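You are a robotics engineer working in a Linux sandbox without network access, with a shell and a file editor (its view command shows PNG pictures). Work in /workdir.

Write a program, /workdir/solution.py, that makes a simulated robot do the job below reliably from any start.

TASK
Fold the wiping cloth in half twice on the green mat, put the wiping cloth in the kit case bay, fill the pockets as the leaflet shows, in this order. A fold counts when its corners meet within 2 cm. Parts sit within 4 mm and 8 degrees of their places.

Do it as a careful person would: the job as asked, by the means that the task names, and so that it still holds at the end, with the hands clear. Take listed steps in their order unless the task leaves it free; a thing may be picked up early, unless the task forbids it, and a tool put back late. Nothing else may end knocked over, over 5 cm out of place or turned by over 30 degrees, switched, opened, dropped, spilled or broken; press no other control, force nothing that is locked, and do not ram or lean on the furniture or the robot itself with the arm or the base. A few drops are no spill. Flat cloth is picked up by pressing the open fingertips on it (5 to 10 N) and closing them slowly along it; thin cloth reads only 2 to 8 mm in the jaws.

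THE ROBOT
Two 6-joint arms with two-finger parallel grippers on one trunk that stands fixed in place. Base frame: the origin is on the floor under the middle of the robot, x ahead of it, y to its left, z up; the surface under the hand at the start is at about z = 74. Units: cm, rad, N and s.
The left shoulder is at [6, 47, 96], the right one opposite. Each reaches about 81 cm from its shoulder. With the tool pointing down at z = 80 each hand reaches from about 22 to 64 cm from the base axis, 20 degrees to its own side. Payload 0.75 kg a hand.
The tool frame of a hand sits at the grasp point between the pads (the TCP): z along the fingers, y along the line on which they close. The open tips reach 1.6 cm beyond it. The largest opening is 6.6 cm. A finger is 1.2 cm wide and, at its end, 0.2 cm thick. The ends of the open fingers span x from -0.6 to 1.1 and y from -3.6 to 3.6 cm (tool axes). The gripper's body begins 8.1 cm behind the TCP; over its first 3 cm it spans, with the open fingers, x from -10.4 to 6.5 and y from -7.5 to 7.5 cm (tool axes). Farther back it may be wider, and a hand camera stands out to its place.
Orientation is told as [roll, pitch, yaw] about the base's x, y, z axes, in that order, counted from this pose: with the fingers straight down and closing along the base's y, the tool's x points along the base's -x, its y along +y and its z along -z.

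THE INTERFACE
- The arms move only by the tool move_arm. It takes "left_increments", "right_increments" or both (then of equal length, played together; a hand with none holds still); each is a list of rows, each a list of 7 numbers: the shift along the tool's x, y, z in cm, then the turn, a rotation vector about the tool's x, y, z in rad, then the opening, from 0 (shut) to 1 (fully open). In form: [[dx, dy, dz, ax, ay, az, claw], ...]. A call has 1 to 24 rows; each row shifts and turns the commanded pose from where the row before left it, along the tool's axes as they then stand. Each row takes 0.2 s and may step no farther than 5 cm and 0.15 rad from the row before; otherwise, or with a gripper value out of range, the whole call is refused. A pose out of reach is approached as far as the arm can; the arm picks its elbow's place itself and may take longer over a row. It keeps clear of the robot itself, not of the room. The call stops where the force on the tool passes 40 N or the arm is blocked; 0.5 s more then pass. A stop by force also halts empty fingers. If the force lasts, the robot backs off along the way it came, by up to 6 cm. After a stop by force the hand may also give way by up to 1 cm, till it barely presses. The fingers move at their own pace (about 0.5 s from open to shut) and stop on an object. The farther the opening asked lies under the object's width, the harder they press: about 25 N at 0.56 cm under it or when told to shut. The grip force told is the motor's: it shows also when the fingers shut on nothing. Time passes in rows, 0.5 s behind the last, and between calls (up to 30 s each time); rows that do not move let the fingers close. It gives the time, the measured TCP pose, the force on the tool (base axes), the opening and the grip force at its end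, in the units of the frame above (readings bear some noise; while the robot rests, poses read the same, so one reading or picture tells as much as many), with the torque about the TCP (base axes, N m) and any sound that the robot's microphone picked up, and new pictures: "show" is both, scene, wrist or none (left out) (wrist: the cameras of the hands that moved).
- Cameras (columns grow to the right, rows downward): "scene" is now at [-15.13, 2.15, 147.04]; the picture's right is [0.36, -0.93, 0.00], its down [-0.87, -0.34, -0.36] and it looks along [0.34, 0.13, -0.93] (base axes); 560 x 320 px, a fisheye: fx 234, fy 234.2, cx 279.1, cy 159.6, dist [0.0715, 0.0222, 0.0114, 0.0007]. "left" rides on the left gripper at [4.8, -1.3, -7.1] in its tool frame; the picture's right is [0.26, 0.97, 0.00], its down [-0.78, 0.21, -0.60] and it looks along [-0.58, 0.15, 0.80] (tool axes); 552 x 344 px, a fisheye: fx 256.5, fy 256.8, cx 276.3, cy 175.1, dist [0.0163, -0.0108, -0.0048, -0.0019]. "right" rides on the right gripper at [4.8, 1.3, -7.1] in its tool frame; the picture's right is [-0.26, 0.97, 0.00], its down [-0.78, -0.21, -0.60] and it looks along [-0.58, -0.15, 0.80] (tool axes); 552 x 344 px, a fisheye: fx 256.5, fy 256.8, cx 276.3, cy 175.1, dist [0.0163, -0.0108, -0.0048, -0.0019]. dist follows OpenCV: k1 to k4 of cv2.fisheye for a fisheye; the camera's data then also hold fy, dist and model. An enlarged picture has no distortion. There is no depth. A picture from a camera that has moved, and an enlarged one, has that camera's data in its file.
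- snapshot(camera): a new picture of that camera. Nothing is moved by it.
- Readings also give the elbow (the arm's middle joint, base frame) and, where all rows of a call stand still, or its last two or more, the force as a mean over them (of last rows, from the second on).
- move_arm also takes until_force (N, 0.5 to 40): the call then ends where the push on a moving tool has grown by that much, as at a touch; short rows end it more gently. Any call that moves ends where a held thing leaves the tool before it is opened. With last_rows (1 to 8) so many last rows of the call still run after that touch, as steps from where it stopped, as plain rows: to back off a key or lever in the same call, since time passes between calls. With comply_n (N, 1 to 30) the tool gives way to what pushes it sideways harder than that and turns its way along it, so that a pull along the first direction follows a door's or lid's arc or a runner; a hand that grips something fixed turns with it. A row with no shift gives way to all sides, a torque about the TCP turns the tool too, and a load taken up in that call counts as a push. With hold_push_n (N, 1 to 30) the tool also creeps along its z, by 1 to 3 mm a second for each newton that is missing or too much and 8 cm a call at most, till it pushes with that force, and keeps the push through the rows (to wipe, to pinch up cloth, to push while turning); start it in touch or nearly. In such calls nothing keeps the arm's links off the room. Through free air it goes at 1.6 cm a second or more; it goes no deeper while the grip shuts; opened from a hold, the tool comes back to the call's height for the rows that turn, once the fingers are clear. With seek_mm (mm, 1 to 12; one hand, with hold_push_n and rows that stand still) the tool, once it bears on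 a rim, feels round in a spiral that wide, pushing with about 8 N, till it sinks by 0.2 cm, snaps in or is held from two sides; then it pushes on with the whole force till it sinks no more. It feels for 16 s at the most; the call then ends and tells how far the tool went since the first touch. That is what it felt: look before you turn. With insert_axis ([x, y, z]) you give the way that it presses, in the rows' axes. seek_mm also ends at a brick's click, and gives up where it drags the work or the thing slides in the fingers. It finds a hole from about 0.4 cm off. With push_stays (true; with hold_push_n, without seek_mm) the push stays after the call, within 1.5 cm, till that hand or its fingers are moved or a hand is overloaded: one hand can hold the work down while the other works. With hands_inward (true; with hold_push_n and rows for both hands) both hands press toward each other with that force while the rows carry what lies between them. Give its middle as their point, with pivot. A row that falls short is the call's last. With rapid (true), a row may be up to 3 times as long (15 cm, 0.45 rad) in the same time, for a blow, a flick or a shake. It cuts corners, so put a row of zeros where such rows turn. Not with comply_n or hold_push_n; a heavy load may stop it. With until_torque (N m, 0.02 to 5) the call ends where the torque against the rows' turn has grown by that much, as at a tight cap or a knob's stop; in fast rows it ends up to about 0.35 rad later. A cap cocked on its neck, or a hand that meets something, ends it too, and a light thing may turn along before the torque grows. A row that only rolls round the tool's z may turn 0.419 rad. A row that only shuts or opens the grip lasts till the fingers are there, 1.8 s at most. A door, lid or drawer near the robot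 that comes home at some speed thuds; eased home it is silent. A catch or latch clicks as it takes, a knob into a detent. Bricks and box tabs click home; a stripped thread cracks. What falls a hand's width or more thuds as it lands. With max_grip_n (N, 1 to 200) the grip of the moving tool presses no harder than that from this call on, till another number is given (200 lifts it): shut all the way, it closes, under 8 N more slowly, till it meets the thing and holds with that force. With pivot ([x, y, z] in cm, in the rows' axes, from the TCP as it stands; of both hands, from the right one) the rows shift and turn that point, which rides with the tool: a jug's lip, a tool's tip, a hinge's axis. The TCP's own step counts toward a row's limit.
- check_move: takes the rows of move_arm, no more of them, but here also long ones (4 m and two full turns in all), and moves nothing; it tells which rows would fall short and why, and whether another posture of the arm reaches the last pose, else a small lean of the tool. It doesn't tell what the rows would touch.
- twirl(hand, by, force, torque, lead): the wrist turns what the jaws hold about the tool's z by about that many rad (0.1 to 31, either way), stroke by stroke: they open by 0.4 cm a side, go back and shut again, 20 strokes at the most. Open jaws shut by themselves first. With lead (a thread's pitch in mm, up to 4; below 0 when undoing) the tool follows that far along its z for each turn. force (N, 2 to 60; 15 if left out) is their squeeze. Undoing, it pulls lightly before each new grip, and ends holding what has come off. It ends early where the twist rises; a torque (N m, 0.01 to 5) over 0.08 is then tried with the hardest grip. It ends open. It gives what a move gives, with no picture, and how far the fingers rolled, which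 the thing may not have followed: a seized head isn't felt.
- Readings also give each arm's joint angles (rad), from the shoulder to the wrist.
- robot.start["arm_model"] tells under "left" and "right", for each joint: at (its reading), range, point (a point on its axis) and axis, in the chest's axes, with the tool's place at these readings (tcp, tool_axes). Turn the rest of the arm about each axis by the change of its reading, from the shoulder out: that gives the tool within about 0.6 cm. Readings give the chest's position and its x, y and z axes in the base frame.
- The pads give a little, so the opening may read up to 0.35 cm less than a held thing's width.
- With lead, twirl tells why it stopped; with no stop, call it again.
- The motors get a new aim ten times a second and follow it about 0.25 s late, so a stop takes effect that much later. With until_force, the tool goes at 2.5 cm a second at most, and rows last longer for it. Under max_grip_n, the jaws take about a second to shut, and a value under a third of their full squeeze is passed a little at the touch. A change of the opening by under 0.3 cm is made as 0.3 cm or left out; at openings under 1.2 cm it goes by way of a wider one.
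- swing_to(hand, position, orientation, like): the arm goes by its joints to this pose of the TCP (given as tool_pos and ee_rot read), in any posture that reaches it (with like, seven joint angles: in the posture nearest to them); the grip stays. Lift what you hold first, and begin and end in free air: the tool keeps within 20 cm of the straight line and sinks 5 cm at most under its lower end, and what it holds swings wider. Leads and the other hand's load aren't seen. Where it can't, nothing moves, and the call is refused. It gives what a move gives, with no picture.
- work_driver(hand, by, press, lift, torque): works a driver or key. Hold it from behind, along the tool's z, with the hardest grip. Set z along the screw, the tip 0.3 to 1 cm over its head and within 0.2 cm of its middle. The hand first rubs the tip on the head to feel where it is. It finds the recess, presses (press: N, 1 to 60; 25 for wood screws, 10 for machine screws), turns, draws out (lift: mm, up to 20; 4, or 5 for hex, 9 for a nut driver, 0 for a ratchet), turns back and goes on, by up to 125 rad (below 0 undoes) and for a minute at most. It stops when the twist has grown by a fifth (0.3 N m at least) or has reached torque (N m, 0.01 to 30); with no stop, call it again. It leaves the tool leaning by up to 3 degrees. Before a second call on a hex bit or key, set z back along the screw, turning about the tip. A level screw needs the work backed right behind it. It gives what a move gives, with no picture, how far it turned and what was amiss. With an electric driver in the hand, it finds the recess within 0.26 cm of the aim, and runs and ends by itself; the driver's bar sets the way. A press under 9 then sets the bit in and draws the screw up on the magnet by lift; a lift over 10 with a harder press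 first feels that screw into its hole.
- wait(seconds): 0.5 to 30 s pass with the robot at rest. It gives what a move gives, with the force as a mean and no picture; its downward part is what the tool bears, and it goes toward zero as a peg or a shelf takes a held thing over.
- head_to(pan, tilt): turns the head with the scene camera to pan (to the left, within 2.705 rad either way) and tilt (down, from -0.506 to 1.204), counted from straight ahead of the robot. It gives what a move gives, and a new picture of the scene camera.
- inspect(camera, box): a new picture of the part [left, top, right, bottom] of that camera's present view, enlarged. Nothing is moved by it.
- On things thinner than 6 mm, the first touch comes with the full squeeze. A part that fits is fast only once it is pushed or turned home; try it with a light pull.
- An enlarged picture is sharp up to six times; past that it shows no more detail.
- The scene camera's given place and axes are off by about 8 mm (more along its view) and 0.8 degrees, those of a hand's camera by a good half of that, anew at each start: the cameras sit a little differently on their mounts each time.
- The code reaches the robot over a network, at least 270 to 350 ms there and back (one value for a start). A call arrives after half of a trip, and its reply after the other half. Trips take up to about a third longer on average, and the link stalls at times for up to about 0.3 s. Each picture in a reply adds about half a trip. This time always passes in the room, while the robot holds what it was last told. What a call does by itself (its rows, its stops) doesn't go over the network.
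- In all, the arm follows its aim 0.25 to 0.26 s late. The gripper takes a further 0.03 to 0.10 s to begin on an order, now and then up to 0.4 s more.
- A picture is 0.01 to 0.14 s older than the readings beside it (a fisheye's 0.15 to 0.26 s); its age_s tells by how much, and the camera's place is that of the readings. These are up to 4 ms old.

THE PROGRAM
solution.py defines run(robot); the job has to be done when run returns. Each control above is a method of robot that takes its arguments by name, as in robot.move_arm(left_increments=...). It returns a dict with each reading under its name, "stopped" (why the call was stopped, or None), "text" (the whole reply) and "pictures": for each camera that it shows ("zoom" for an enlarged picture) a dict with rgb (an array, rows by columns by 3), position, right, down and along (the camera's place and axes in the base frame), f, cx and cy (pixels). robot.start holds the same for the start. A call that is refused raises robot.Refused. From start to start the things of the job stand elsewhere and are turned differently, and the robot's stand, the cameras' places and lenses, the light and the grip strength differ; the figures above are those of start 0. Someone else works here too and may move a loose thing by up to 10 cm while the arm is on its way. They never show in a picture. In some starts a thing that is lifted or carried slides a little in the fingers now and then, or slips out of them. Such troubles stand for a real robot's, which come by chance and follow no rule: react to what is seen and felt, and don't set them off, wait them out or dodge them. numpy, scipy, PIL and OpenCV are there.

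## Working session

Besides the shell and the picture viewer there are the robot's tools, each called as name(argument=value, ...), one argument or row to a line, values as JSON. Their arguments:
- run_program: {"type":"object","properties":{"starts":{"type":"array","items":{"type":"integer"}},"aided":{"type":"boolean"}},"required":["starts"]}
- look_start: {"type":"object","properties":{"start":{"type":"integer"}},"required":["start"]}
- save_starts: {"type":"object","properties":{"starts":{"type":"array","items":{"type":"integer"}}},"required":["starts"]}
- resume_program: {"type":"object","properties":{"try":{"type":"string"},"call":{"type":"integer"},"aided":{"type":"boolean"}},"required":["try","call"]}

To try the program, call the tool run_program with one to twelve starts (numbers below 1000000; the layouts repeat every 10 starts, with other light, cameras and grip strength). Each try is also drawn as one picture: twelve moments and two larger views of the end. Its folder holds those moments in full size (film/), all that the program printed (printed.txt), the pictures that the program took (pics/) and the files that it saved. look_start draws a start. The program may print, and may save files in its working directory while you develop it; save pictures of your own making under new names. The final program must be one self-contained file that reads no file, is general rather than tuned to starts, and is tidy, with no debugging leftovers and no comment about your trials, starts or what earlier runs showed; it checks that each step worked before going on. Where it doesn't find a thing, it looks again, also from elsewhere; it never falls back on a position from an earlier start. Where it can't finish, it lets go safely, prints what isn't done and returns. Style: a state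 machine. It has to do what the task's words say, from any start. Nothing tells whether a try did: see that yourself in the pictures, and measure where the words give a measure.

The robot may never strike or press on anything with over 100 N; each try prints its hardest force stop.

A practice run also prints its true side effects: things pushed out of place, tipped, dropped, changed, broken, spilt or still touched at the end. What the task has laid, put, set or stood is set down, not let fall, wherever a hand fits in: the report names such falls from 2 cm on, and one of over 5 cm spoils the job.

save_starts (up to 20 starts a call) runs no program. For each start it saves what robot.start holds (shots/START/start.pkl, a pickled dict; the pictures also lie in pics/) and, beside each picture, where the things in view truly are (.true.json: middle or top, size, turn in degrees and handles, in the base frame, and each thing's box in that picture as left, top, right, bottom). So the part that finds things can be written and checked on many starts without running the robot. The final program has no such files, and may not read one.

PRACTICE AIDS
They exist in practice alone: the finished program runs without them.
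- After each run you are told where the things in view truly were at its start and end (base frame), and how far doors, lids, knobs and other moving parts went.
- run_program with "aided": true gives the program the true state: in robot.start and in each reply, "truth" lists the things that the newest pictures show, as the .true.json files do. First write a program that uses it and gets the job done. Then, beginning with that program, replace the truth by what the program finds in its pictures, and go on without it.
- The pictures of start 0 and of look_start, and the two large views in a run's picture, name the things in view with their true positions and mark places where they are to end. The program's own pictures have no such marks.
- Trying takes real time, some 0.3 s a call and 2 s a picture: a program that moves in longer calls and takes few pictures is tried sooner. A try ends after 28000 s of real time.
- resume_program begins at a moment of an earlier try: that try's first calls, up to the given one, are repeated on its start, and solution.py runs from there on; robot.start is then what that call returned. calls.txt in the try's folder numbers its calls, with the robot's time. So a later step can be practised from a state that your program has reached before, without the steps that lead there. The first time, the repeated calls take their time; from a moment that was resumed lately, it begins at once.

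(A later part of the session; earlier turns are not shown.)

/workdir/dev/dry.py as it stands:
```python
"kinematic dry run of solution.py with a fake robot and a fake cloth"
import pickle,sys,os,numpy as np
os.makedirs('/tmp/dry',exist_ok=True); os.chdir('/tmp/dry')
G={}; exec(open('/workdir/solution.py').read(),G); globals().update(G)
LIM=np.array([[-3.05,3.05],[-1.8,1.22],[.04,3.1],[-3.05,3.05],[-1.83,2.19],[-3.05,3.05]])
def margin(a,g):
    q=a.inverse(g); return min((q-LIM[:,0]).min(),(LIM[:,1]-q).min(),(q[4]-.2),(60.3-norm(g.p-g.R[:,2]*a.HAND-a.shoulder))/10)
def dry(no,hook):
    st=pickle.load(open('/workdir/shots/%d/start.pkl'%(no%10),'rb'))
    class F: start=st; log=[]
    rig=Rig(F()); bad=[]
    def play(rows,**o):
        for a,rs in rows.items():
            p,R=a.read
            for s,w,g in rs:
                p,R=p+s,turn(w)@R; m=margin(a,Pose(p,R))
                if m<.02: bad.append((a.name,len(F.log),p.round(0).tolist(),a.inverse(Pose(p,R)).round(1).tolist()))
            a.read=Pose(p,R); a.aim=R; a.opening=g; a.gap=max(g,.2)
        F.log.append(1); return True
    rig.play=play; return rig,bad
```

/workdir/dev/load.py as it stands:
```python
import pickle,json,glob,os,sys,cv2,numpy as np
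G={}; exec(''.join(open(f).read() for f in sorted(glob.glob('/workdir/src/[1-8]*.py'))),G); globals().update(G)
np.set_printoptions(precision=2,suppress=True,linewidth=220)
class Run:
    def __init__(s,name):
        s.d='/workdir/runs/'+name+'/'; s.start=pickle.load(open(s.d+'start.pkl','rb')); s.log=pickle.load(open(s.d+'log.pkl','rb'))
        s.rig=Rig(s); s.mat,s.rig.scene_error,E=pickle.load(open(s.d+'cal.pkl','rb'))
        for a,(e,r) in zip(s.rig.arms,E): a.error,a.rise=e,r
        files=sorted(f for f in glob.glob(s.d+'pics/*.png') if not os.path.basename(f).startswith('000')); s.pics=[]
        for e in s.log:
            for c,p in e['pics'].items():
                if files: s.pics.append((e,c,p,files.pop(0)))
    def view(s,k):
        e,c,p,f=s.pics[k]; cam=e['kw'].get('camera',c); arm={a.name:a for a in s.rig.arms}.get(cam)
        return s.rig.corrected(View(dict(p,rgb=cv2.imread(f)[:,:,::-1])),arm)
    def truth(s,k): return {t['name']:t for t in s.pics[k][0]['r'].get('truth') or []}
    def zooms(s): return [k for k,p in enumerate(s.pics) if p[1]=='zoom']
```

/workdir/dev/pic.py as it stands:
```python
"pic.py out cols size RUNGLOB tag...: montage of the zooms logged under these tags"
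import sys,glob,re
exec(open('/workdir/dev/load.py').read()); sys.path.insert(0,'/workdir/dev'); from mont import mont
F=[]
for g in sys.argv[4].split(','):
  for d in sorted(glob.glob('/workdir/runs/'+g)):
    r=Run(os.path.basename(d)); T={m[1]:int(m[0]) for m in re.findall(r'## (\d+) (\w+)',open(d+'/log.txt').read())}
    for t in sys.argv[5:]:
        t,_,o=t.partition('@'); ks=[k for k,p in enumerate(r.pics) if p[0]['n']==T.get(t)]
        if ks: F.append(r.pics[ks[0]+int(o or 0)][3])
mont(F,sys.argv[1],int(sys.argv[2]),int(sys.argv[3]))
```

```bash
cd /workdir; for d in runs/034_*; do echo "== $d"; grep -E "VAR|## .*(turned|ruck|pinched|hang|laid|fold2)" $d/log.txt | sed -E 's/ [01]\.[0-9]+ [0-9.]+ pairs/ pairs/' | cut -c1-175; done | head -90
```

```text
== runs/034_start1
VAR {'span': 4.3, 'base': 2.9, 'op2': 5.8, 'fr': 4, 'f2': 6, 'first': 0, 'pin': 5, 'under': 2.8, 'saw': 0, 'ramp': 1.05, 'down': 3, 'hang3': 0}
## 49 turned [[59.3, -4.1, 74.1], [27.1, -3.0, 74.1], [26.7, -5.9, 74.1], [58.8, -5.6, 74.1]] pairs [ 1.6  2.9 32.2 32.1] diag [32.6 31.8] xy 32.6
## 57 ruck0 [[59.4, -4.1, 74.1], [27.1, -2.9, 74.1], [26.7, -5.9, 74.1], [58.9, -5.7, 74.1]] pairs [ 1.7  3.  32.3 32.2] diag [32.7 31.9] xy 32.7
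## 59 ruck1 [[58.9, -4.2, 74.1], [28.1, -2.8, 74.1], [27.7, -5.8, 74.1], [58.4, -5.7, 74.1]] pairs [ 1.6  3.  30.8 30.7] diag [31.2 30.4] xy 31.2
## 62 ruck2 [[58.4, -4.0, 74.1], [27.9, -3.7, 74.1], [27.7, -6.7, 74.1], [57.9, -5.6, 74.1]] pairs [ 1.7  3.  30.5 30.2] diag [30.8 30.1] xy 30.8
## 71 pinched [[58.4, -1.0, 74.1], [29.5, -3.7, 74.1], [29.9, -6.8, 74.1], [56.6, -3.8, 74.1]] pairs [ 3.3  3.1 29.  26.9] diag [29.1 27.1] xy 29.1
## 75 hang [[52.6, 3.2, 74.1], [52.5, 2.5, 74.7], [54.8, -6.5, 80.8], [55.3, -4.1, 78.9]] pairs [ 9.1 11.1  0.9  3.1] diag [12.   8.3] xy 9.9
## 78 laid [[53.5, 3.2, 74.1], [50.4, 4.6, 74.7], [48.5, -5.5, 74.1], [52.9, -3.1, 74.1]] pairs [ 6.3 10.3  3.5  5. ] diag [10.   8.1] xy 10.3
## 83 fold2 [[52.6, 2.5, 74.1], [49.7, 6.0, 74.2], [42.5, -7.4, 74.2], [47.8, -5.6, 74.2]] pairs [ 9.4 15.2  4.5  5.6] diag [14.1 11.8] xy 15.2
== runs/034_start101
VAR {'span': 0, 'op2': 6.4, 'f2': 7, 'first': 4, 'pin': 5, 'under': 2.8, 'saw': 0, 'ramp': 1.05, 'down': 3, 'hang3': 0}
## 49 turned [[60.0, -5.1, 74.1], [28.4, -5.5, 74.1], [27.7, -5.7, 74.1], [59.2, -5.3, 74.2]] pairs [ 0.8  0.7 31.6 31.5] diag [32.3 30.8] xy 32.3
## 60 ruck2 [[59.2, -1.8, 74.1], [28.3, -2.8, 74.1], [27.6, -2.9, 74.2], [58.2, -2.1, 74.3]] pairs [ 1.1  0.7 30.9 30.6] diag [31.6 29.9] xy 31.6
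## 67 pinched [[57.3, -3.1, 74.1], [31.0, -4.6, 74.1], [30.6, -4.9, 74.2], [56.0, -3.6, 74.2]] pairs [ 1.4  0.5 26.3 25.4] diag [26.8 25. ] xy 26.8
## 71 hang [[52.6, -5.2, 79.1], [54.6, -2.9, 81.4], [54.3, -3.3, 81.0], [53.7, -6.4, 82.4]] pairs [3.7 0.6 3.8 3.5] diag [3.2 3.7] xy 3.6
## 74 laid [[53.1, -5.5, 74.1], [49.9, -5.1, 74.2], [49.6, -5.5, 74.1], [50.6, -6.2, 74.1]] pairs [2.6 0.5 3.2 1.2] diag [3.5 1.3] xy 3.5
## 79 fold2 [[52.4, -4.3, 74.1], [49.6, -4.6, 74.2], [49.2, -5.1, 74.1], [50.0, -5.3, 74.2]] pairs [2.6 0.6 2.8 0.8] diag [3.3 0.8] xy 3.3
== runs/034_start113
VAR {'span': 0, 'op2': 6.4, 'f2': 7, 'first': 6, 'pin': 5, 'under': 2.8, 'saw': 0, 'ramp': 1.05, 'down': 3, 'hang3': 1}
## 49 turned [[59.9, -4.0, 74.1], [28.4, -4.8, 74.1], [27.5, -5.3, 74.2], [59.0, -4.3, 74.3]] pairs [ 1.   1.  31.5 31.5] diag [32.4 30.6] xy 32.4
## 59 ruck2 [[57.9, -0.2, 74.1], [29.1, -2.3, 74.1], [28.3, -2.5, 74.2], [56.4, -0.6, 74.3]] pairs [ 1.6  0.8 28.9 28.2] diag [29.7 27.4] xy 29.7
## 66 pinched [[56.1, -1.5, 74.1], [32.1, -3.4, 74.1], [31.9, -3.9, 74.2], [54.2, -1.9, 74.2]] pairs [ 1.9  0.5 24.1 22.4] diag [24.3 22.2] xy 24.3
## 70 hang [[56.6, -5.8, 82.6], [55.9, -3.6, 82.5], [56.2, -4.0, 82.6], [58.2, -4.9, 85.2]] pairs [3.2 0.5 2.3 3.4] diag [1.8 3.8] xy 2.6
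## 73 laid [[50.5, -7.0, 74.1], [49.8, -4.8, 74.1], [47.8, -6.6, 74.2], [49.3, -4.1, 74.6]] pairs [3.2 2.7 2.3 2.9] diag [2.7 1. ] xy 3.1
## 78 fold2 [[49.6, -6.3, 74.1], [48.7, -4.2, 74.1], [46.8, -6.2, 74.3], [45.8, -5.7, 74.6]] pairs [3.9 2.8 2.3 1.2] diag [2.8 3.3] xy 3.8
== runs/034_start12
VAR {'span': 6.3, 'base': 4.2, 'op2': 6.6, 'fr': 4, 'f2': 6, 'first': 0, 'pin': 5, 'under': 2.8, 'saw': 0, 'ramp': 1.05, 'down': 3, 'hang3': 1}
== runs/034_start23
VAR {'span': 4.3, 'base': 2.2, 'op2': 4.6, 'fr': 4, 'f2': 6, 'first': 0, 'pin': 5, 'under': 2.8, 'saw': 0, 'ramp': 1.05, 'down': 3, 'hang3': 0}
## 49 turned [[60.3, -3.3, 74.1], [28.7, -5.0, 74.1], [27.7, -4.9, 74.1], [59.3, -3.8, 74.2]] pairs [ 1.1  1.  31.6 31.6] diag [32.6 30.6] xy 32.6
## 57 ruck0 [[60.4, -3.3, 74.1], [28.7, -5.0, 74.1], [27.7, -4.9, 74.1], [59.4, -3.8, 74.2]] pairs [ 1.1  1.  31.7 31.7] diag [32.7 30.7] xy 32.7
## 59 ruck1 [[59.1, -3.6, 74.1], [30.3, -4.5, 74.1], [29.4, -4.3, 74.1], [58.0, -4.0, 74.2]] pairs [ 1.2  0.9 28.8 28.6] diag [29.7 27.7] xy 29.7
## 62 ruck2 [[58.9, -3.1, 74.1], [29.8, -4.8, 74.1], [28.9, -4.6, 74.1], [57.9, -3.6, 74.2]] pairs [ 1.1  0.9 29.1 29. ] diag [30.  28.1] xy 30.0
## 71 pinched [[58.9, -2.8, 74.1], [30.6, -4.2, 74.1], [30.4, -4.4, 74.3], [55.9, -4.3, 74.1]] pairs [ 3.4  0.3 28.3 25.5] diag [28.5 25.3] xy 28.5
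## 75 hang [[56.8, -2.1, 76.7], [52.9, -4.5, 80.8], [52.5, -4.3, 80.5], [56.0, -4.0, 80.4]] pairs [4.2 0.5 6.1 3.5] diag [6.1 3.2] xy 4.8
## 78 laid [[55.7, -4.0, 74.1], [52.2, -4.4, 74.3], [51.6, -4.1, 74.1], [52.2, -5.8, 74.1]] pairs [3.9 0.7 3.5 1.8] diag [4.1 1.4] xy 4.1
## 83 fold2 [[54.5, -1.0, 74.1], [51.1, -1.9, 74.3], [50.5, -1.6, 74.1], [51.2, -3.2, 74.1]] pairs [4.  0.7 3.5 1.7] diag [4.  1.3] xy 4.0
== runs/034_start30
VAR {'span': 4.3, 'base': 2.9, 'op2': 5.8, 'fr': 7, 'f2': 6, 'first': 0, 'pin': 5, 'under': 2.8, 'saw': 0, 'ramp': 1.05, 'down': 3, 'hang3': 1}
## 49 turned [[59.5, -0.1, 74.1], [27.7, 0.7, 74.1], [27.0, 0.3, 74.2], [58.6, -0.3, 74.2]] pairs [ 0.9  0.8 31.8 31.6] diag [32.5 30.9] xy 32.5
## 57 ruck0 [[59.6, -0.6, 74.1], [27.7, 1.2, 74.1], [27.0, 0.8, 74.2], [58.7, -0.8, 74.2]] pairs [ 0.9  0.8 32.  31.7] diag [32.6 31.1] xy 32.6
## 59 ruck1 [[58.9, -0.9, 74.1], [28.0, 2.2, 74.1], [27.3, 1.9, 74.2], [58.0, -1.1, 74.2]] pairs [ 0.9  0.8 31.1 30.8] diag [31.7 30.2] xy 31.7
## 62 ruck2 [[59.0, -0.6, 74.1], [27.6, 1.2, 74.1], [26.8, 0.9, 74.2], [58.1, -0.9, 74.2]] pairs [ 1.   0.9 31.5 31.4] diag [32.2 30.6] xy 32.2
## 71 pinched [[57.8, -0.3, 74.1], [29.8, 0.7, 74.1], [29.3, 0.3, 74.3], [56.5, -0.7, 74.2]] pairs [ 1.4  0.7 28.  27.2] diag [28.5 26.7] xy 28.5
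## 75 hang [[56.2, 1.5, 77.5], [56.7, -0.1, 81.3], [55.3, 0.8, 80.9], [56.1, 1.5, 80.0]] pairs [2.5 1.7 4.2 1.4] diag [3.6 2.1] xy 1.7
## 78 laid [[54.6, 1.9, 74.1], [50.5, -0.2, 74.1], [47.5, -2.7, 74.1], [52.6, 1.3, 74.1]] pairs [2.1 3.9 4.6 6.5] diag [8.5 2.6] xy 8.5
## 83 fold2 [[50.5, 1.3, 74.1], [46.1, -0.9, 74.1], [42.5, -3.4, 74.2], [48.6, 0.9, 74.2]] pairs [1.9 4.4 4.9 7.5] diag [9.3 3.1] xy 9.3
== runs/034_start45
VAR {'span': 6.3, 'base': 4.2, 'op2': 6.6, 'fr': 7, 'f2': 6, 'first': 0, 'pin': 5, 'under': 2.8, 'saw': 0, 'ramp': 1.05, 'down': 3, 'hang3': 0}
## 49 turned [[59.3, -4.4, 74.1], [27.4, -4.5, 74.1], [26.9, -5.1, 74.3], [58.5, -4.9, 74.2]] pairs [ 0.9  0.8 31.9 31.6] diag [32.4 31.1] xy 32.4
## 57 ruck0 [[59.3, -4.5, 74.1], [27.4, -4.2, 74.1], [26.8, -4.7, 74.3], [58.6, -5.0, 74.2]] pairs [ 0.9  0.8 31.9 31.8] diag [32.5 31.2] xy 32.5
## 59 ruck1 [[58.1, -4.6, 74.1], [28.6, -3.4, 74.1], [28.0, -3.9, 74.3], [57.3, -5.1, 74.2]] pairs [ 0.9  0.8 29.5 29.3] diag [30.1 28.8] xy 30.1
## 62 ruck2 [[57.9, -3.4, 74.1], [28.0, -4.0, 74.1], [27.4, -4.5, 74.3], [57.2, -3.9, 74.2]] pairs [ 0.9  0.8 29.9 29.8] diag [30.5 29.2] xy 30.5
## 71 pinched [[58.2, -1.6, 74.1], [30.3, -4.7, 74.1], [29.7, -5.3, 74.3], [55.0, -2.9, 74.1]] pairs [ 3.5  0.9 28.1 25.4] diag [28.7 24.8] xy 28.7
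## 75 hang [[54.9, -1.8, 74.9], [51.7, -5.0, 78.9], [51.2, -4.6, 79.0], [54.2, -3.8, 78.7]] pairs [4.4 0.6 6.  3.1] diag [6.2 2.8] xy 4.6
## 77 laid [[54.6, -1.4, 74.1], [51.2, -4.0, 74.1], [50.3, -4.9, 74.2], [51.7, -2.9, 74.1]] pairs [3.3 1.3 4.3 2.4] diag [5.5 1.2] xy 5.5
## 82 fold2 [[53.0, 0.8, 74.1], [49.6, -2.1, 74.1], [48.7, -3.3, 74.2], [49.0, -2.2, 74.4]] pairs [5.  1.5 4.5 1.2] diag [5.9 0.7] xy 5.9
== runs/034_start56
VAR {'span': 4.3, 'base': 2.2, 'op2': 4.6, 'fr': 7, 'f2': 6, 'first': 0, 'pin': 5, 'under': 2.8, 'saw': 0, 'ramp': 1.05, 'down': 3, 'hang3': 1}
## 49 turned [[59.9, -3.4, 74.1], [28.6, -5.1, 74.1], [27.8, -5.3, 74.2], [59.0, -3.7, 74.3]] pairs [ 1.   0.8 31.3 31.2] diag [32.2 30.4] xy 32.2
## 57 ruck0 [[60.4, -3.6, 74.1], [28.5, -4.7, 74.1], [27.8, -4.9, 74.2], [59.4, -3.9, 74.3]] pairs [ 1.1  0.7 31.9 31.6] diag [32.6 30.9] xy 32.6
## 59 ruck1 [[58.9, -4.5, 74.1], [29.8, -3.8, 74.1], [29.1, -3.9, 74.2], [57.9, -4.7, 74.3]] pairs [ 1.   0.7 29.1 28.8] diag [29.8 28.1] xy 29.8
## 62 ruck2 [[58.1, -4.0, 74.1], [29.3, -4.7, 74.1], [28.5, -4.9, 74.2], [57.2, -4.3, 74.3]] pairs [ 1.   0.8 28.8 28.7] diag [29.6 27.9] xy 29.6
## 71 pinched [[58.1, -3.4, 74.1], [31.2, -5.7, 74.1], [31.1, -6.3, 74.3], [55.7, -4.0, 74.2]] pairs [ 2.5  0.6 27.  24.7] diag [27.2 24.6] xy 27.2
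## 75 hang [[58.8, -4.5, 78.6], [56.9, -3.3, 81.6], [54.8, -4.9, 81.2], [59.1, -4.1, 82.1]] pairs [3.5 2.7 3.7 4.5] diag [4.8 2.4] xy 4.4
## 78 laid [[54.3, -3.7, 74.1], [50.7, -3.6, 74.2], [50.0, -4.6, 74.1], [50.9, -4.9, 74.1]] pairs [3.6 1.2 3.6 0.9] diag [4.4 1.3] xy 4.4
## 83 fold2 [[53.7, -0.1, 74.1], [50.1, -1.4, 74.3], [49.7, -2.5, 74.1], [50.3, -2.1, 74.3]] pairs [3.9 1.2 3.8 0.7] diag [4.7 0.7] xy 4.7
== runs/034_start67
VAR {'span': 4.3, 'base': 2.9, 'op2': 5.8, 'fr': 10, 'f2': 6, 'first': 0, 'pin': 5, 'under': 2.8, 'saw': 0, 'ramp': 1.05, 'down': 3, 'hang3': 0}
## 49 turned [[60.1, -2.7, 74.1], [28.6, -2.7, 74.1], [27.8, -3.1, 74.2], [59.2, -3.0, 74.2]] pairs [ 1.   0.9 31.5 31.4] diag [32.3 30.6] xy 32.3
## 57 ruck0 [[60.2, -3.4, 74.1], [28.4, -1.8, 74.1], [27.6, -2.0, 74.2], [59.3, -3.7, 74.2]] pairs [ 1.   0.8 31.8 31.7] diag [32.6 31. ] xy 32.6
## 59 ruck1 [[59.9, -3.6, 74.1], [28.8, -0.6, 74.1], [28.1, -0.8, 74.2], [58.9, -3.9, 74.2]] pairs [ 1.   0.7 31.2 31. ] diag [31.9 30.3] xy 31.9
## 62 ruck2 [[58.8, -3.5, 74.1], [28.8, -2.6, 74.1], [28.0, -2.9, 74.2], [57.9, -3.7, 74.2]] pairs [ 0.9  0.9 30.  29.9] diag [30.8 29.1] xy 30.8
## 71 pinched [[58.6, -2.2, 74.1], [30.6, -2.5, 74.1], [30.1, -2.8, 74.2], [57.1, -2.7, 74.2]] pairs [ 1.6  0.6 28.  27. ] diag [28.5 26.5] xy 28.5
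## 75 hang [[55.4, -0.8, 76.4], [55.5, -2.8, 80.2], [54.1, -1.5, 80.1], [55.3, -1.5, 79.2]] pairs [2.9 1.9 4.3 1.5] diag [4.  1.7] xy 2.0
## 78 laid [[54.1, 0.1, 74.1], [50.7, -1.4, 74.1], [49.6, -1.2, 74.1], [52.2, -1.1, 74.1]] pairs [2.2 1.1 3.7 2.6] diag [4.7 1.5] xy 4.7
## 83 fold2 [[52.8, 0.5, 74.1], [49.5, -1.1, 74.1], [48.3, -1.0, 74.1], [51.0, -0.5, 74.2]] pairs [2.1 1.2 3.7 2.7] diag [4.7 1.6] xy 4.7
== runs/034_start78
VAR {'span': 6.3, 'base': 4.2, 'op2': 6.6, 'fr': 10, 'f2': 6, 'first': 0, 'pin': 5, 'under': 2.8, 'saw': 0, 'ramp': 1.05, 'down': 3, 'hang3': 1}
## 49 turned [[58.9, -5.8, 74.1], [27.1, -4.6, 74.1], [26.4, -5.7, 74.3], [58.1, -5.8, 74.3]] pairs [ 0.8  1.3 31.8 31.7] diag [32.5 31. ] xy 32.5
## 57 ruck0 [[59.2, -6.4, 74.1], [27.1, -4.4, 74.1], [26.3, -5.4, 74.3], [58.2, -6.4, 74.3]] pairs [ 1.   1.3 32.2 31.9] diag [32.9 31.2] xy 32.9
## 59 ruck1 [[58.2, -6.5, 74.1], [28.1, -3.5, 74.1], [27.3, -4.5, 74.3], [57.3, -6.5, 74.3]] pairs [ 0.9  1.3 30.2 30.1] diag [31.  29.4] xy 31.0
## 62 ruck2 [[56.5, -6.5, 74.1], [28.7, -5.9, 74.1], [28.1, -7.0, 74.3], [55.6, -6.4, 74.3]] pairs [ 0.9  1.3 27.8 27.5] diag [28.4 26.9] xy 28.4
## 72 pinched [[56.1, -5.6, 74.1], [31.9, -6.3, 74.1], [31.7, -7.2, 74.3], [55.1, -5.6, 74.3]] pairs [ 1.   0.9 24.2 23.5] diag [24.5 23.2] xy 24.5
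## 76 hang [[55.3, -1.6, 75.8], [52.0, -5.0, 81.0], [51.4, -5.4, 80.9], [55.5, -2.1, 77.8]] pairs [2.1 0.7 7.  6.1] diag [7.5 5.6] xy 5.4
## 78 laid [[56.2, -1.4, 74.1], [50.1, -5.1, 74.3], [49.6, -4.8, 74.1], [54.6, -2.1, 74.1]] pairs [1.7 0.6 7.1 5.7] diag [7.4 5.4] xy 7.4
## 83 fold2 [[52.6, 1.7, 74.1], [47.3, -3.0, 74.2], [47.0, -3.1, 74.1], [51.2, 0.7, 74.1]] pairs [1.7 0.3 7.1 5.7] diag [7.4 5.4] xy 7.4
== runs/034_start89
VAR {'span': 4.3, 'base': 2.2, 'op2': 4.6, 'fr': 10, 'f2': 6, 'first': 0, 'pin': 5, 'under': 2.8, 'saw': 0, 'ramp': 1.05, 'down': 3, 'hang3': 0}
```

```bash
cd /workdir; python3 dev/pic.py view/a.png 7 266 '034_start1,034_start12,034_start23,034_start45,034_start56' ruck0 ruck1 ruck2 pinched hang laid fold2
```

```text
(no output)
```

View /workdir/view/a.png

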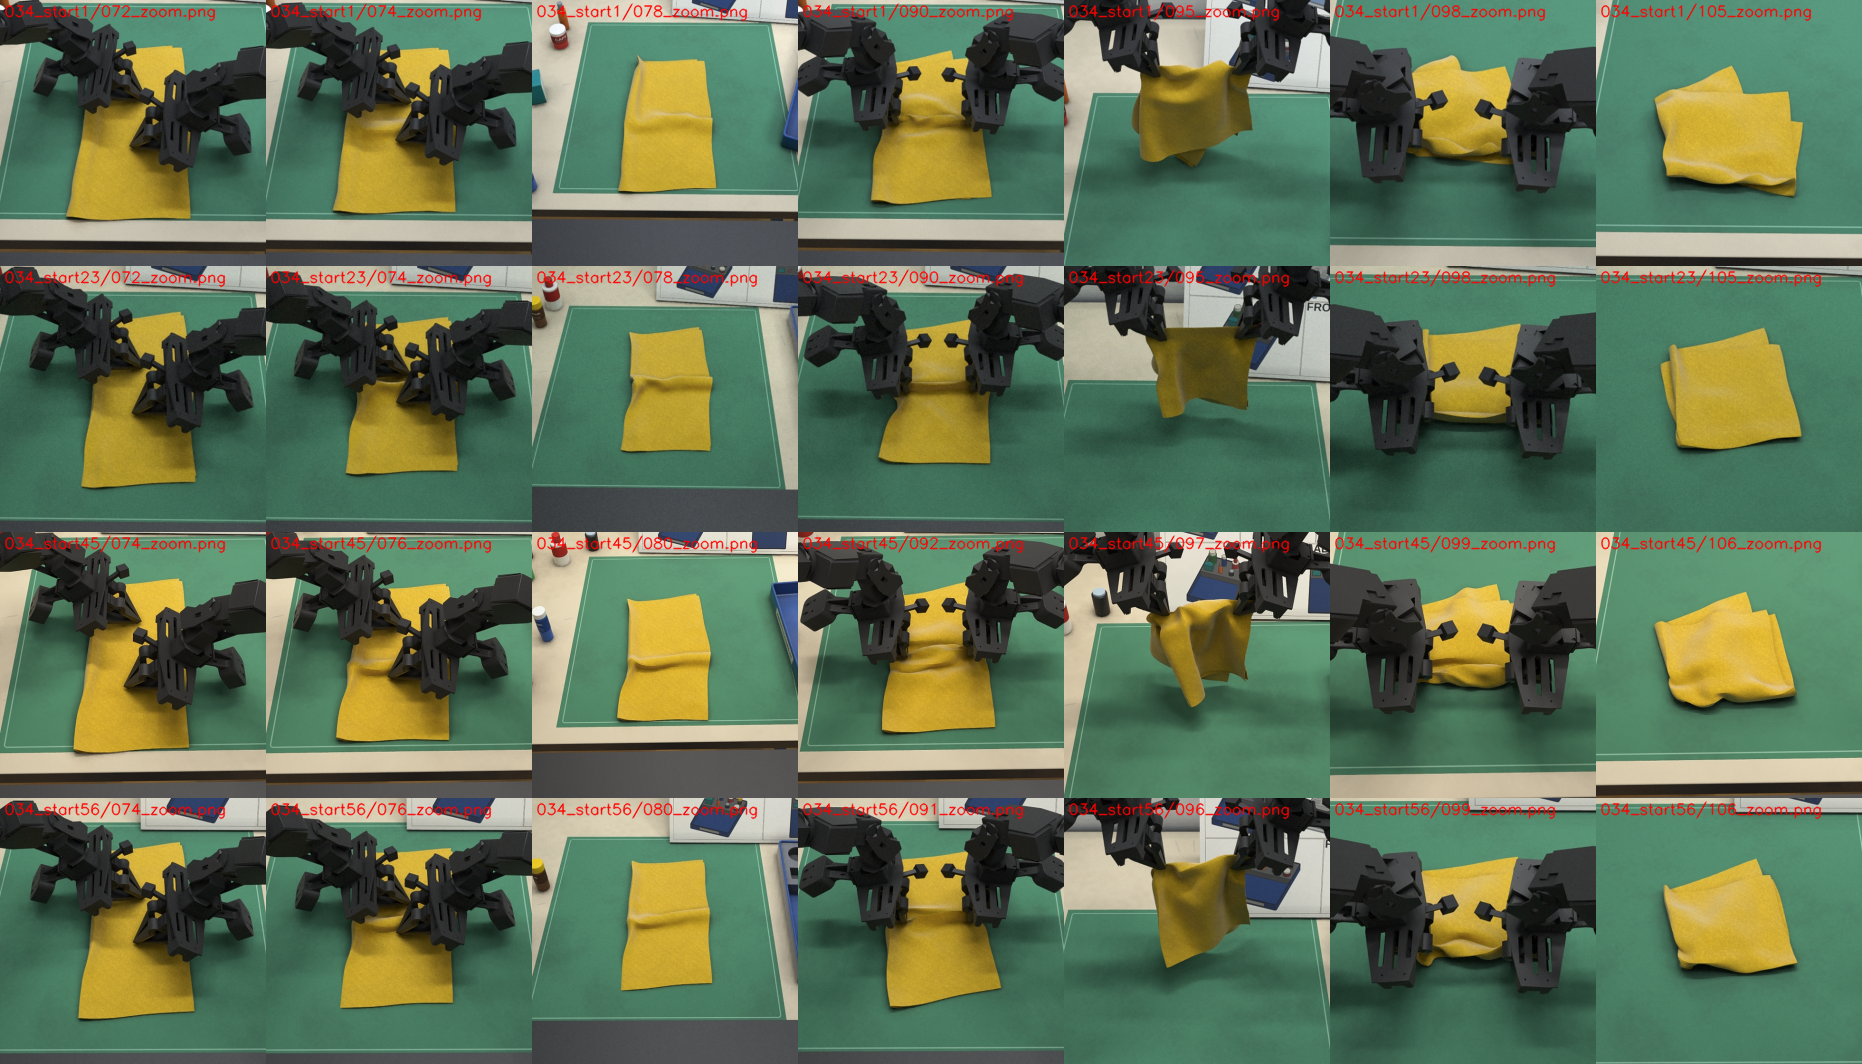

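```bash
cd /workdir; ls -d runs/034_*; python3 dev/pic.py view/a.png 5 372 '034_start101,034_start113,034_start9?,034_start78' ruck2 pinched hang laid fold2; sed -n '/def ruck/,/^def twist/p' dev/old_cloth_034.py
```

```text
runs/034_start1
runs/034_start101
runs/034_start113
runs/034_start12
runs/034_start23
runs/034_start30
runs/034_start45
runs/034_start56
runs/034_start67
runs/034_start78
runs/034_start89
runs/034_start92
```

View /workdir/view/a.png

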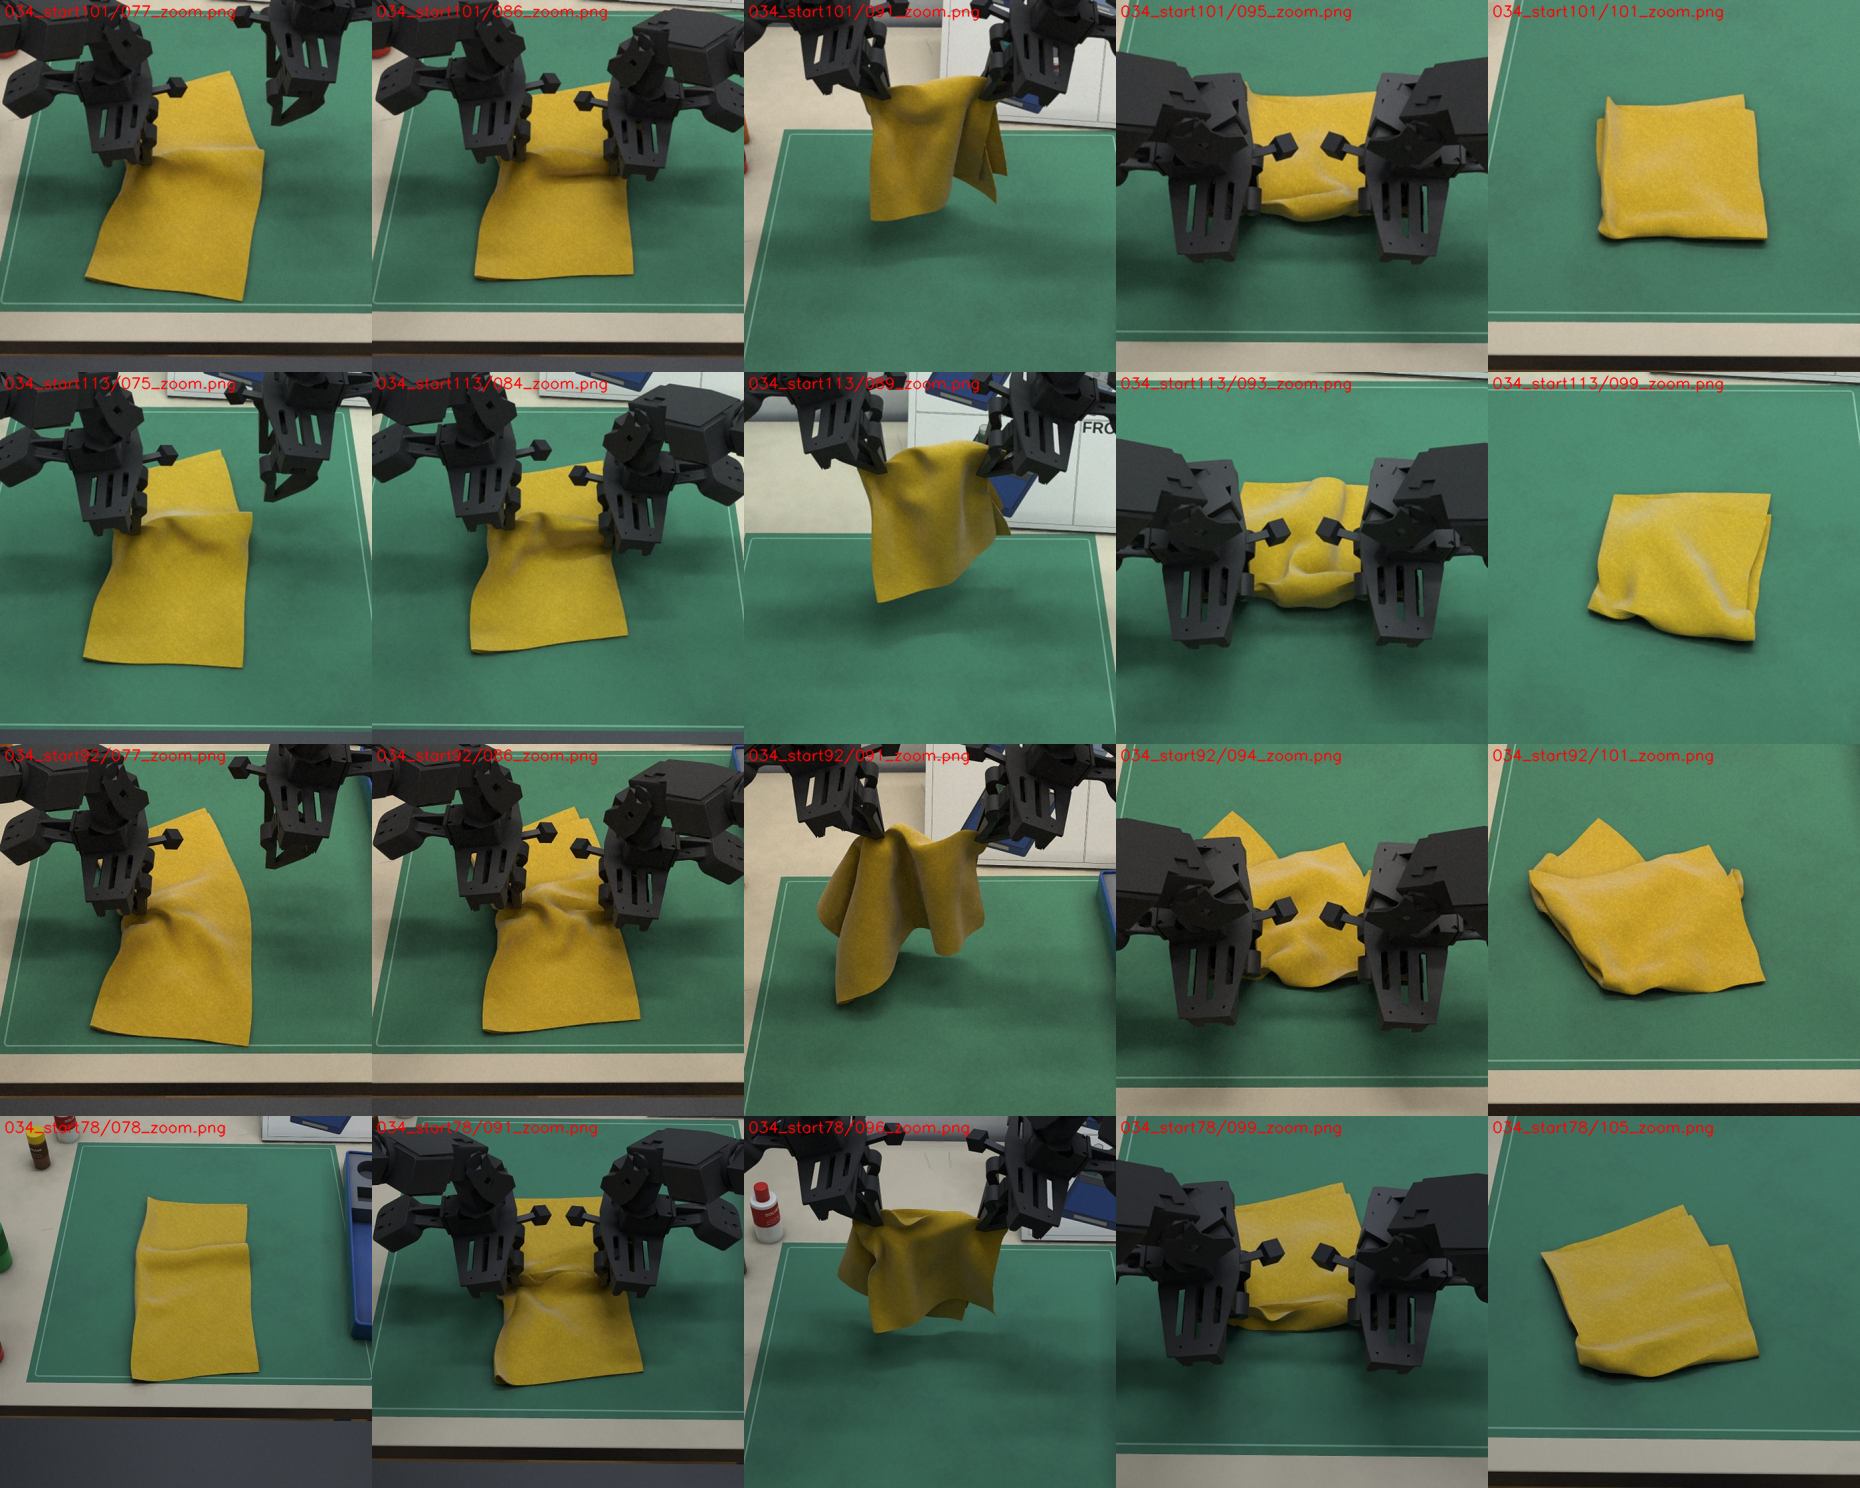

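```bash
cd /workdir; sed -n '/ruck0/,+0p' runs/034_start1/solution.py | head; awk '/^def laying_path/,/^def twist/' runs/034_start1/solution.py; cat dev/k.py; cat dev/st.py
```

```text
    note('ruck0', tips()); look(rig, 'ruck0', centre, 36)
exec(open('/workdir/dev/dry.py').read())
import json,glob,traceback
def fake(centre,l,w,yaw=0):
    c=Cloth0.__new__(Cloth0); c.points=level_grid(at(centre,0),yaw,l,w,.2).reshape(-1,3); c.centre=at(centre,0); c.length,c.width,c.yaw,c.area=l,w,yaw,l*w; return c
Cloth0=Cloth; O=dict(OPT)
for no in range(10):
    T={t['name']:t for t in (lambda j:j if isinstance(j,list) else j['things'])(json.load(open(glob.glob('/workdir/shots/%d/pics/*scene*.true.json'%no)[0])))}
    if 'kit case bay' not in T: print('no bay',no); continue
    rig,bad=dry(no,None); G['TRUTH'].update(T); G['Rig']=lambda r:rig; G['note']=lambda *a:None; rig.zoom=rig.snapshot=lambda *a:None
    mat=np.array(T['green mat']['top']); G['survey']=lambda r:mat; C=np.array(T['wiping cloth']['own_corners'])
    for G["NO"] in [no+10*v for v in map(int,sys.argv[1:])]:
        n=[0]; rig.robot.log.clear(); G['OPT'].update(O)
        def cl(rig,c,*a,**kw):
            n[0]+=1; k=n[0]
            if k==1: return fake(C.mean(0),32.3,32.3,heading(C[2]-C[1]))
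            if k==2: return fake(c,16,32.3)
            if k==3: cl.c=c; return fake(c,32.3,16)
            if k==4: return fake(c+[4.5,6,0],12,12)
            if k==5: return fake(c+[4,0,0],16,16)
            if k==6: return fake(c+[-6,3,0],12,12)
            if k==7: return fake(c,16,16)
            return fake(c,16,16,heading(G['true_bay']()[1]))
        G['Cloth']=cl
        try: G['main'](None)
        except Exception: print(no,G['NO']," ".join(traceback.format_exc().split()[-40:])[-190:])
        seen=set()
        for b in bad:
            if (b[0],b[1]//4) not in seen: print(G['NO'],b); seen.add((b[0],b[1]//4))
        bad.clear()
"st.py RUNGLOB tags...: corners relative to the mean of corners 1 and 2, per stage"
import sys,glob,re,numpy as np
np.set_printoptions(precision=1,suppress=True,linewidth=250)
for g in sys.argv[1].split(','):
  for d in sorted(glob.glob('/workdir/runs/'+g)):
    print('==',d.split('/')[-1])
    for m in re.finditer(r'## (\d+) (\w+) (\[\[.*?\]\])',open(d+'/log.txt').read()):
        if m[2] in sys.argv[2:]:
            C=np.array(eval(m[3])); o=np.r_[C[1:3,:2].mean(0),74]; print('  %-8s'%m[2],o[:2],(C-o).round(1).tolist())
```

```bash
cd /workdir; n=$(grep -n "ruck0" runs/034_start1/solution.py | head -1 | cut -d: -f1); sed -n "$((n-18)),$((n+62))p" runs/034_start1/solution.py; cat dev/dry.py
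```

```text
    if cloth.width > 0.8 * cloth.length:
        return corners.mean(0), unit(unit(corners[:2] - corners[2:]).sum(0)), norm(corners - corners.mean(0)).mean() * np.sqrt(2)
    return corners.mean(0), unit(sides.sum(0)), norm(sides).mean()


def push_up_ruck(rig, cloth, span, base):
    """Pushes the strip's halves toward each other under a fingertip each, so that both layers rise between them."""
    centre, ahead, _ = frame_of(cloth)
    centre = centre + left_of(ahead) * OPT['rucky'] + ahead * OPT['shift']
    plans = {}
    for arm in rig.arms:
        tips = [at(centre + ahead * arm.side * half + left_of(ahead) * arm.side * -0.4, TABLE + 0.5) for half in [*np.linspace(span, base, 8), base, base]]
        R = across(arm, tips, ahead, 0.66, -1)
        plans[arm] = [(tipped(tip, R), 0.0) for tip in tips]
    rig.move({arm: [arm.upright([36, 28 * arm.side, 98], 0.3 * arm.side)] for arm in rig.arms}, opening=0)
    rig.move({arm: [Pose(plan[0][0].p + [0, 5 * arm.side, 12], plan[0][0].R)] for arm, plan in plans.items()})
    down = press_on(rig, {arm: plan[0][0] for arm, plan in plans.items()}, 0.0, OPT['fr'], True)
    tips = lambda: [(rz(-heading(ahead)) @ (arm.tip - centre)).round(1) for arm in rig.arms]
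    note('ruck0', tips()); look(rig, 'ruck0', centre, 36)
    rig.follow(plans, **down)
    note('ruck1', tips()); look(rig, 'ruck1', centre, 36)
    rig.move({arm: [Pose(arm.pose.p + UP * 8 + ahead * arm.side * 1.5, arm.pose.R)] for arm in plans}, step=2)
    rig.move({arm: [arm.upright([40, 30 * arm.side, 96], 1.2 * arm.side)] for arm in rig.arms})


def fold_by_hanging(rig, cloth, goal, insets, opening, force, side=0.0, lead=0.4, shift=0.0, first=0.0):
    """Lifts the cloth by the middle of its sides, so that its halves hang together, and lays it down so."""
    centre, ahead, length = frame_of(cloth)
    centre, left = centre + ahead * shift, left_of(ahead)
    if side:
        offsets = {arm: np.mean([cloth.edge(centre + ahead * k, left * arm.side) for k in (-6, 6)], 0) - centre - left * arm.side * inset for arm, inset in zip(rig.arms, insets)}
    else:
        offsets = {arm: left * arm.side * (length / 2 - inset) for arm, inset in zip(rig.arms, insets)}
    turns = {arm: across(arm, [at(centre + offsets[arm], TABLE)], ahead, side, -1 if side else 1) for arm in rig.arms}
    if side:
        rig.move({arm: [arm.upright([38, 28 * arm.side, 97], 0.8 * arm.side)] for arm in rig.arms}, opening=opening)
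        rig.move({arm: [arm.reaching(at(centre + offsets[arm] + left * arm.side * 3, 86), turns[arm])] for arm in rig.arms})
    plans = {arm: [(tipped(at(centre + offsets[arm], TABLE + 0.15 + 0.5 * side), turns[arm]), gap) for gap in closing_gaps(opening)] for arm in rig.arms}
    if first:
        pinch(rig, {rig.left: plans.pop(rig.left)}, force)
        rig.move({rig.left: [tipped(at(centre + offsets[rig.left] - left * 0.5, TABLE + first + 2), turns[rig.left])]}, step=1.5, still=1)
        look(rig, 'ruck2', centre, 36)
    pinch(rig, plans, force, bool(side))
    note('tips', *[rz(-heading(ahead)) @ (arm.tip - centre - offsets[arm]) for arm in rig.arms], 'length', length)
    if side: look(rig, 'pinched', centre, 36)

    def go(*stations, **options):
        rig.move({arm: [arm.reaching(at(point + rz(-heading(ahead) * turned) @ offsets[arm] * 0.99, TABLE + height),
                                     tilt(AHEAD, lean * lead) @ rz(-heading(ahead) * turned) @ turns[arm])
                        for point, height, turned, lean in stations] for arm in rig.arms}, **options)

    go((centre, 7, 0, 0), step=1.5, still=1)
    state(rig, 'LIFT')
    if min(arm.gap for arm in rig.arms) < 0.1:
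        return False
    drop = (length - opening) / 2 + 0.5
    loop = 16.65 - drop
    end = goal - AHEAD * (drop - 8.25)
    begin = end + AHEAD * (drop + 3)
    go((centre, drop + 4, 0, 0), step=2)
    go(*[(centre + (begin - centre) * t, drop + 4, t, 0) for t in (0.25, 0.5, 0.75, 1)], step=2, still=3)
    if side: look(rig, 'hang', begin + AHEAD * 8, 40)
    go((begin, drop + 0.9, 1, 0), (end + AHEAD * (drop - 2), drop - 2.4, 1, 0.2), (end + AHEAD * drop / 2, drop / 2, 1, 0.7),
       (end + AHEAD * 2, 2.6 + side, 1, 1), (end, 1.1 + 2 * side, 1, 1), step=1.2, still=1)
    if side: look(rig, 'laid', goal, 30)
    let_go(rig, {arm: -AHEAD for arm in rig.arms}, (1.5, 2.6, 2.6))
    go((end - AHEAD * (loop + 1), 2.6 + 2 * side, 1, 1), (end - AHEAD * (loop + 2), 10, 1, 1), step=1.2)
    withdraw(rig, rig.arms)
    return True


def twist(rig, centre, goal, angle):
    """Turns and shifts the folded cloth under the open fingertips of the nearer hand."""
    arm = rig.left if centre[1] + goal[1] > 0 else rig.right
    steps = np.linspace(0, 1, int(max(abs(angle) / 0.1, norm((goal - centre)[:2]))) + 3)
    plan = []
    for t in [*steps, 1]:
        tip = at(centre + (goal - centre) * t, TABLE + 0.7)
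        R = rz(arm.bearing(goal) + angle * (t - 0.5)) @ TOOL_DOWN
        out = unit(at(R[:, 0], 0)) * np.sign(R[:, 0] @ (tip - arm.shoulder))
        plan.append((tipped(tip, tilt(out, arm.lean_for([tip], R, out)) @ R), FULL_GAP))
"kinematic dry run of solution.py with a fake robot and a fake cloth"
import pickle,sys,os,numpy as np
os.makedirs('/tmp/dry',exist_ok=True); os.chdir('/tmp/dry')
G={}; exec(open('/workdir/solution.py').read(),G); globals().update(G)
LIM=np.array([[-3.05,3.05],[-1.8,1.22],[.04,3.1],[-3.05,3.05],[-1.83,2.19],[-3.05,3.05]])
def margin(a,g):
    q=a.inverse(g); return min((q-LIM[:,0]).min(),(LIM[:,1]-q).min(),(q[4]-.2),(60.3-norm(g.p-g.R[:,2]*a.HAND-a.shoulder))/10)
def dry(no,hook):
    st=pickle.load(open('/workdir/shots/%d/start.pkl'%(no%10),'rb'))
    class F: start=st; log=[]
    rig=Rig(F()); bad=[]
    def play(rows,**o):
        for a,rs in rows.items():
            p,R=a.read
            for s,w,g in rs:
                p,R=p+s,turn(w)@R; m=margin(a,Pose(p,R))
                if m<.02: bad.append((a.name,len(F.log),p.round(0).tolist(),a.inverse(Pose(p,R)).round(1).tolist()))
            a.read=Pose(p,R); a.aim=R; a.opening=g; a.gap=max(g,.2)
        F.log.append(1); return True
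    rig.play=play; return rig,bad
```

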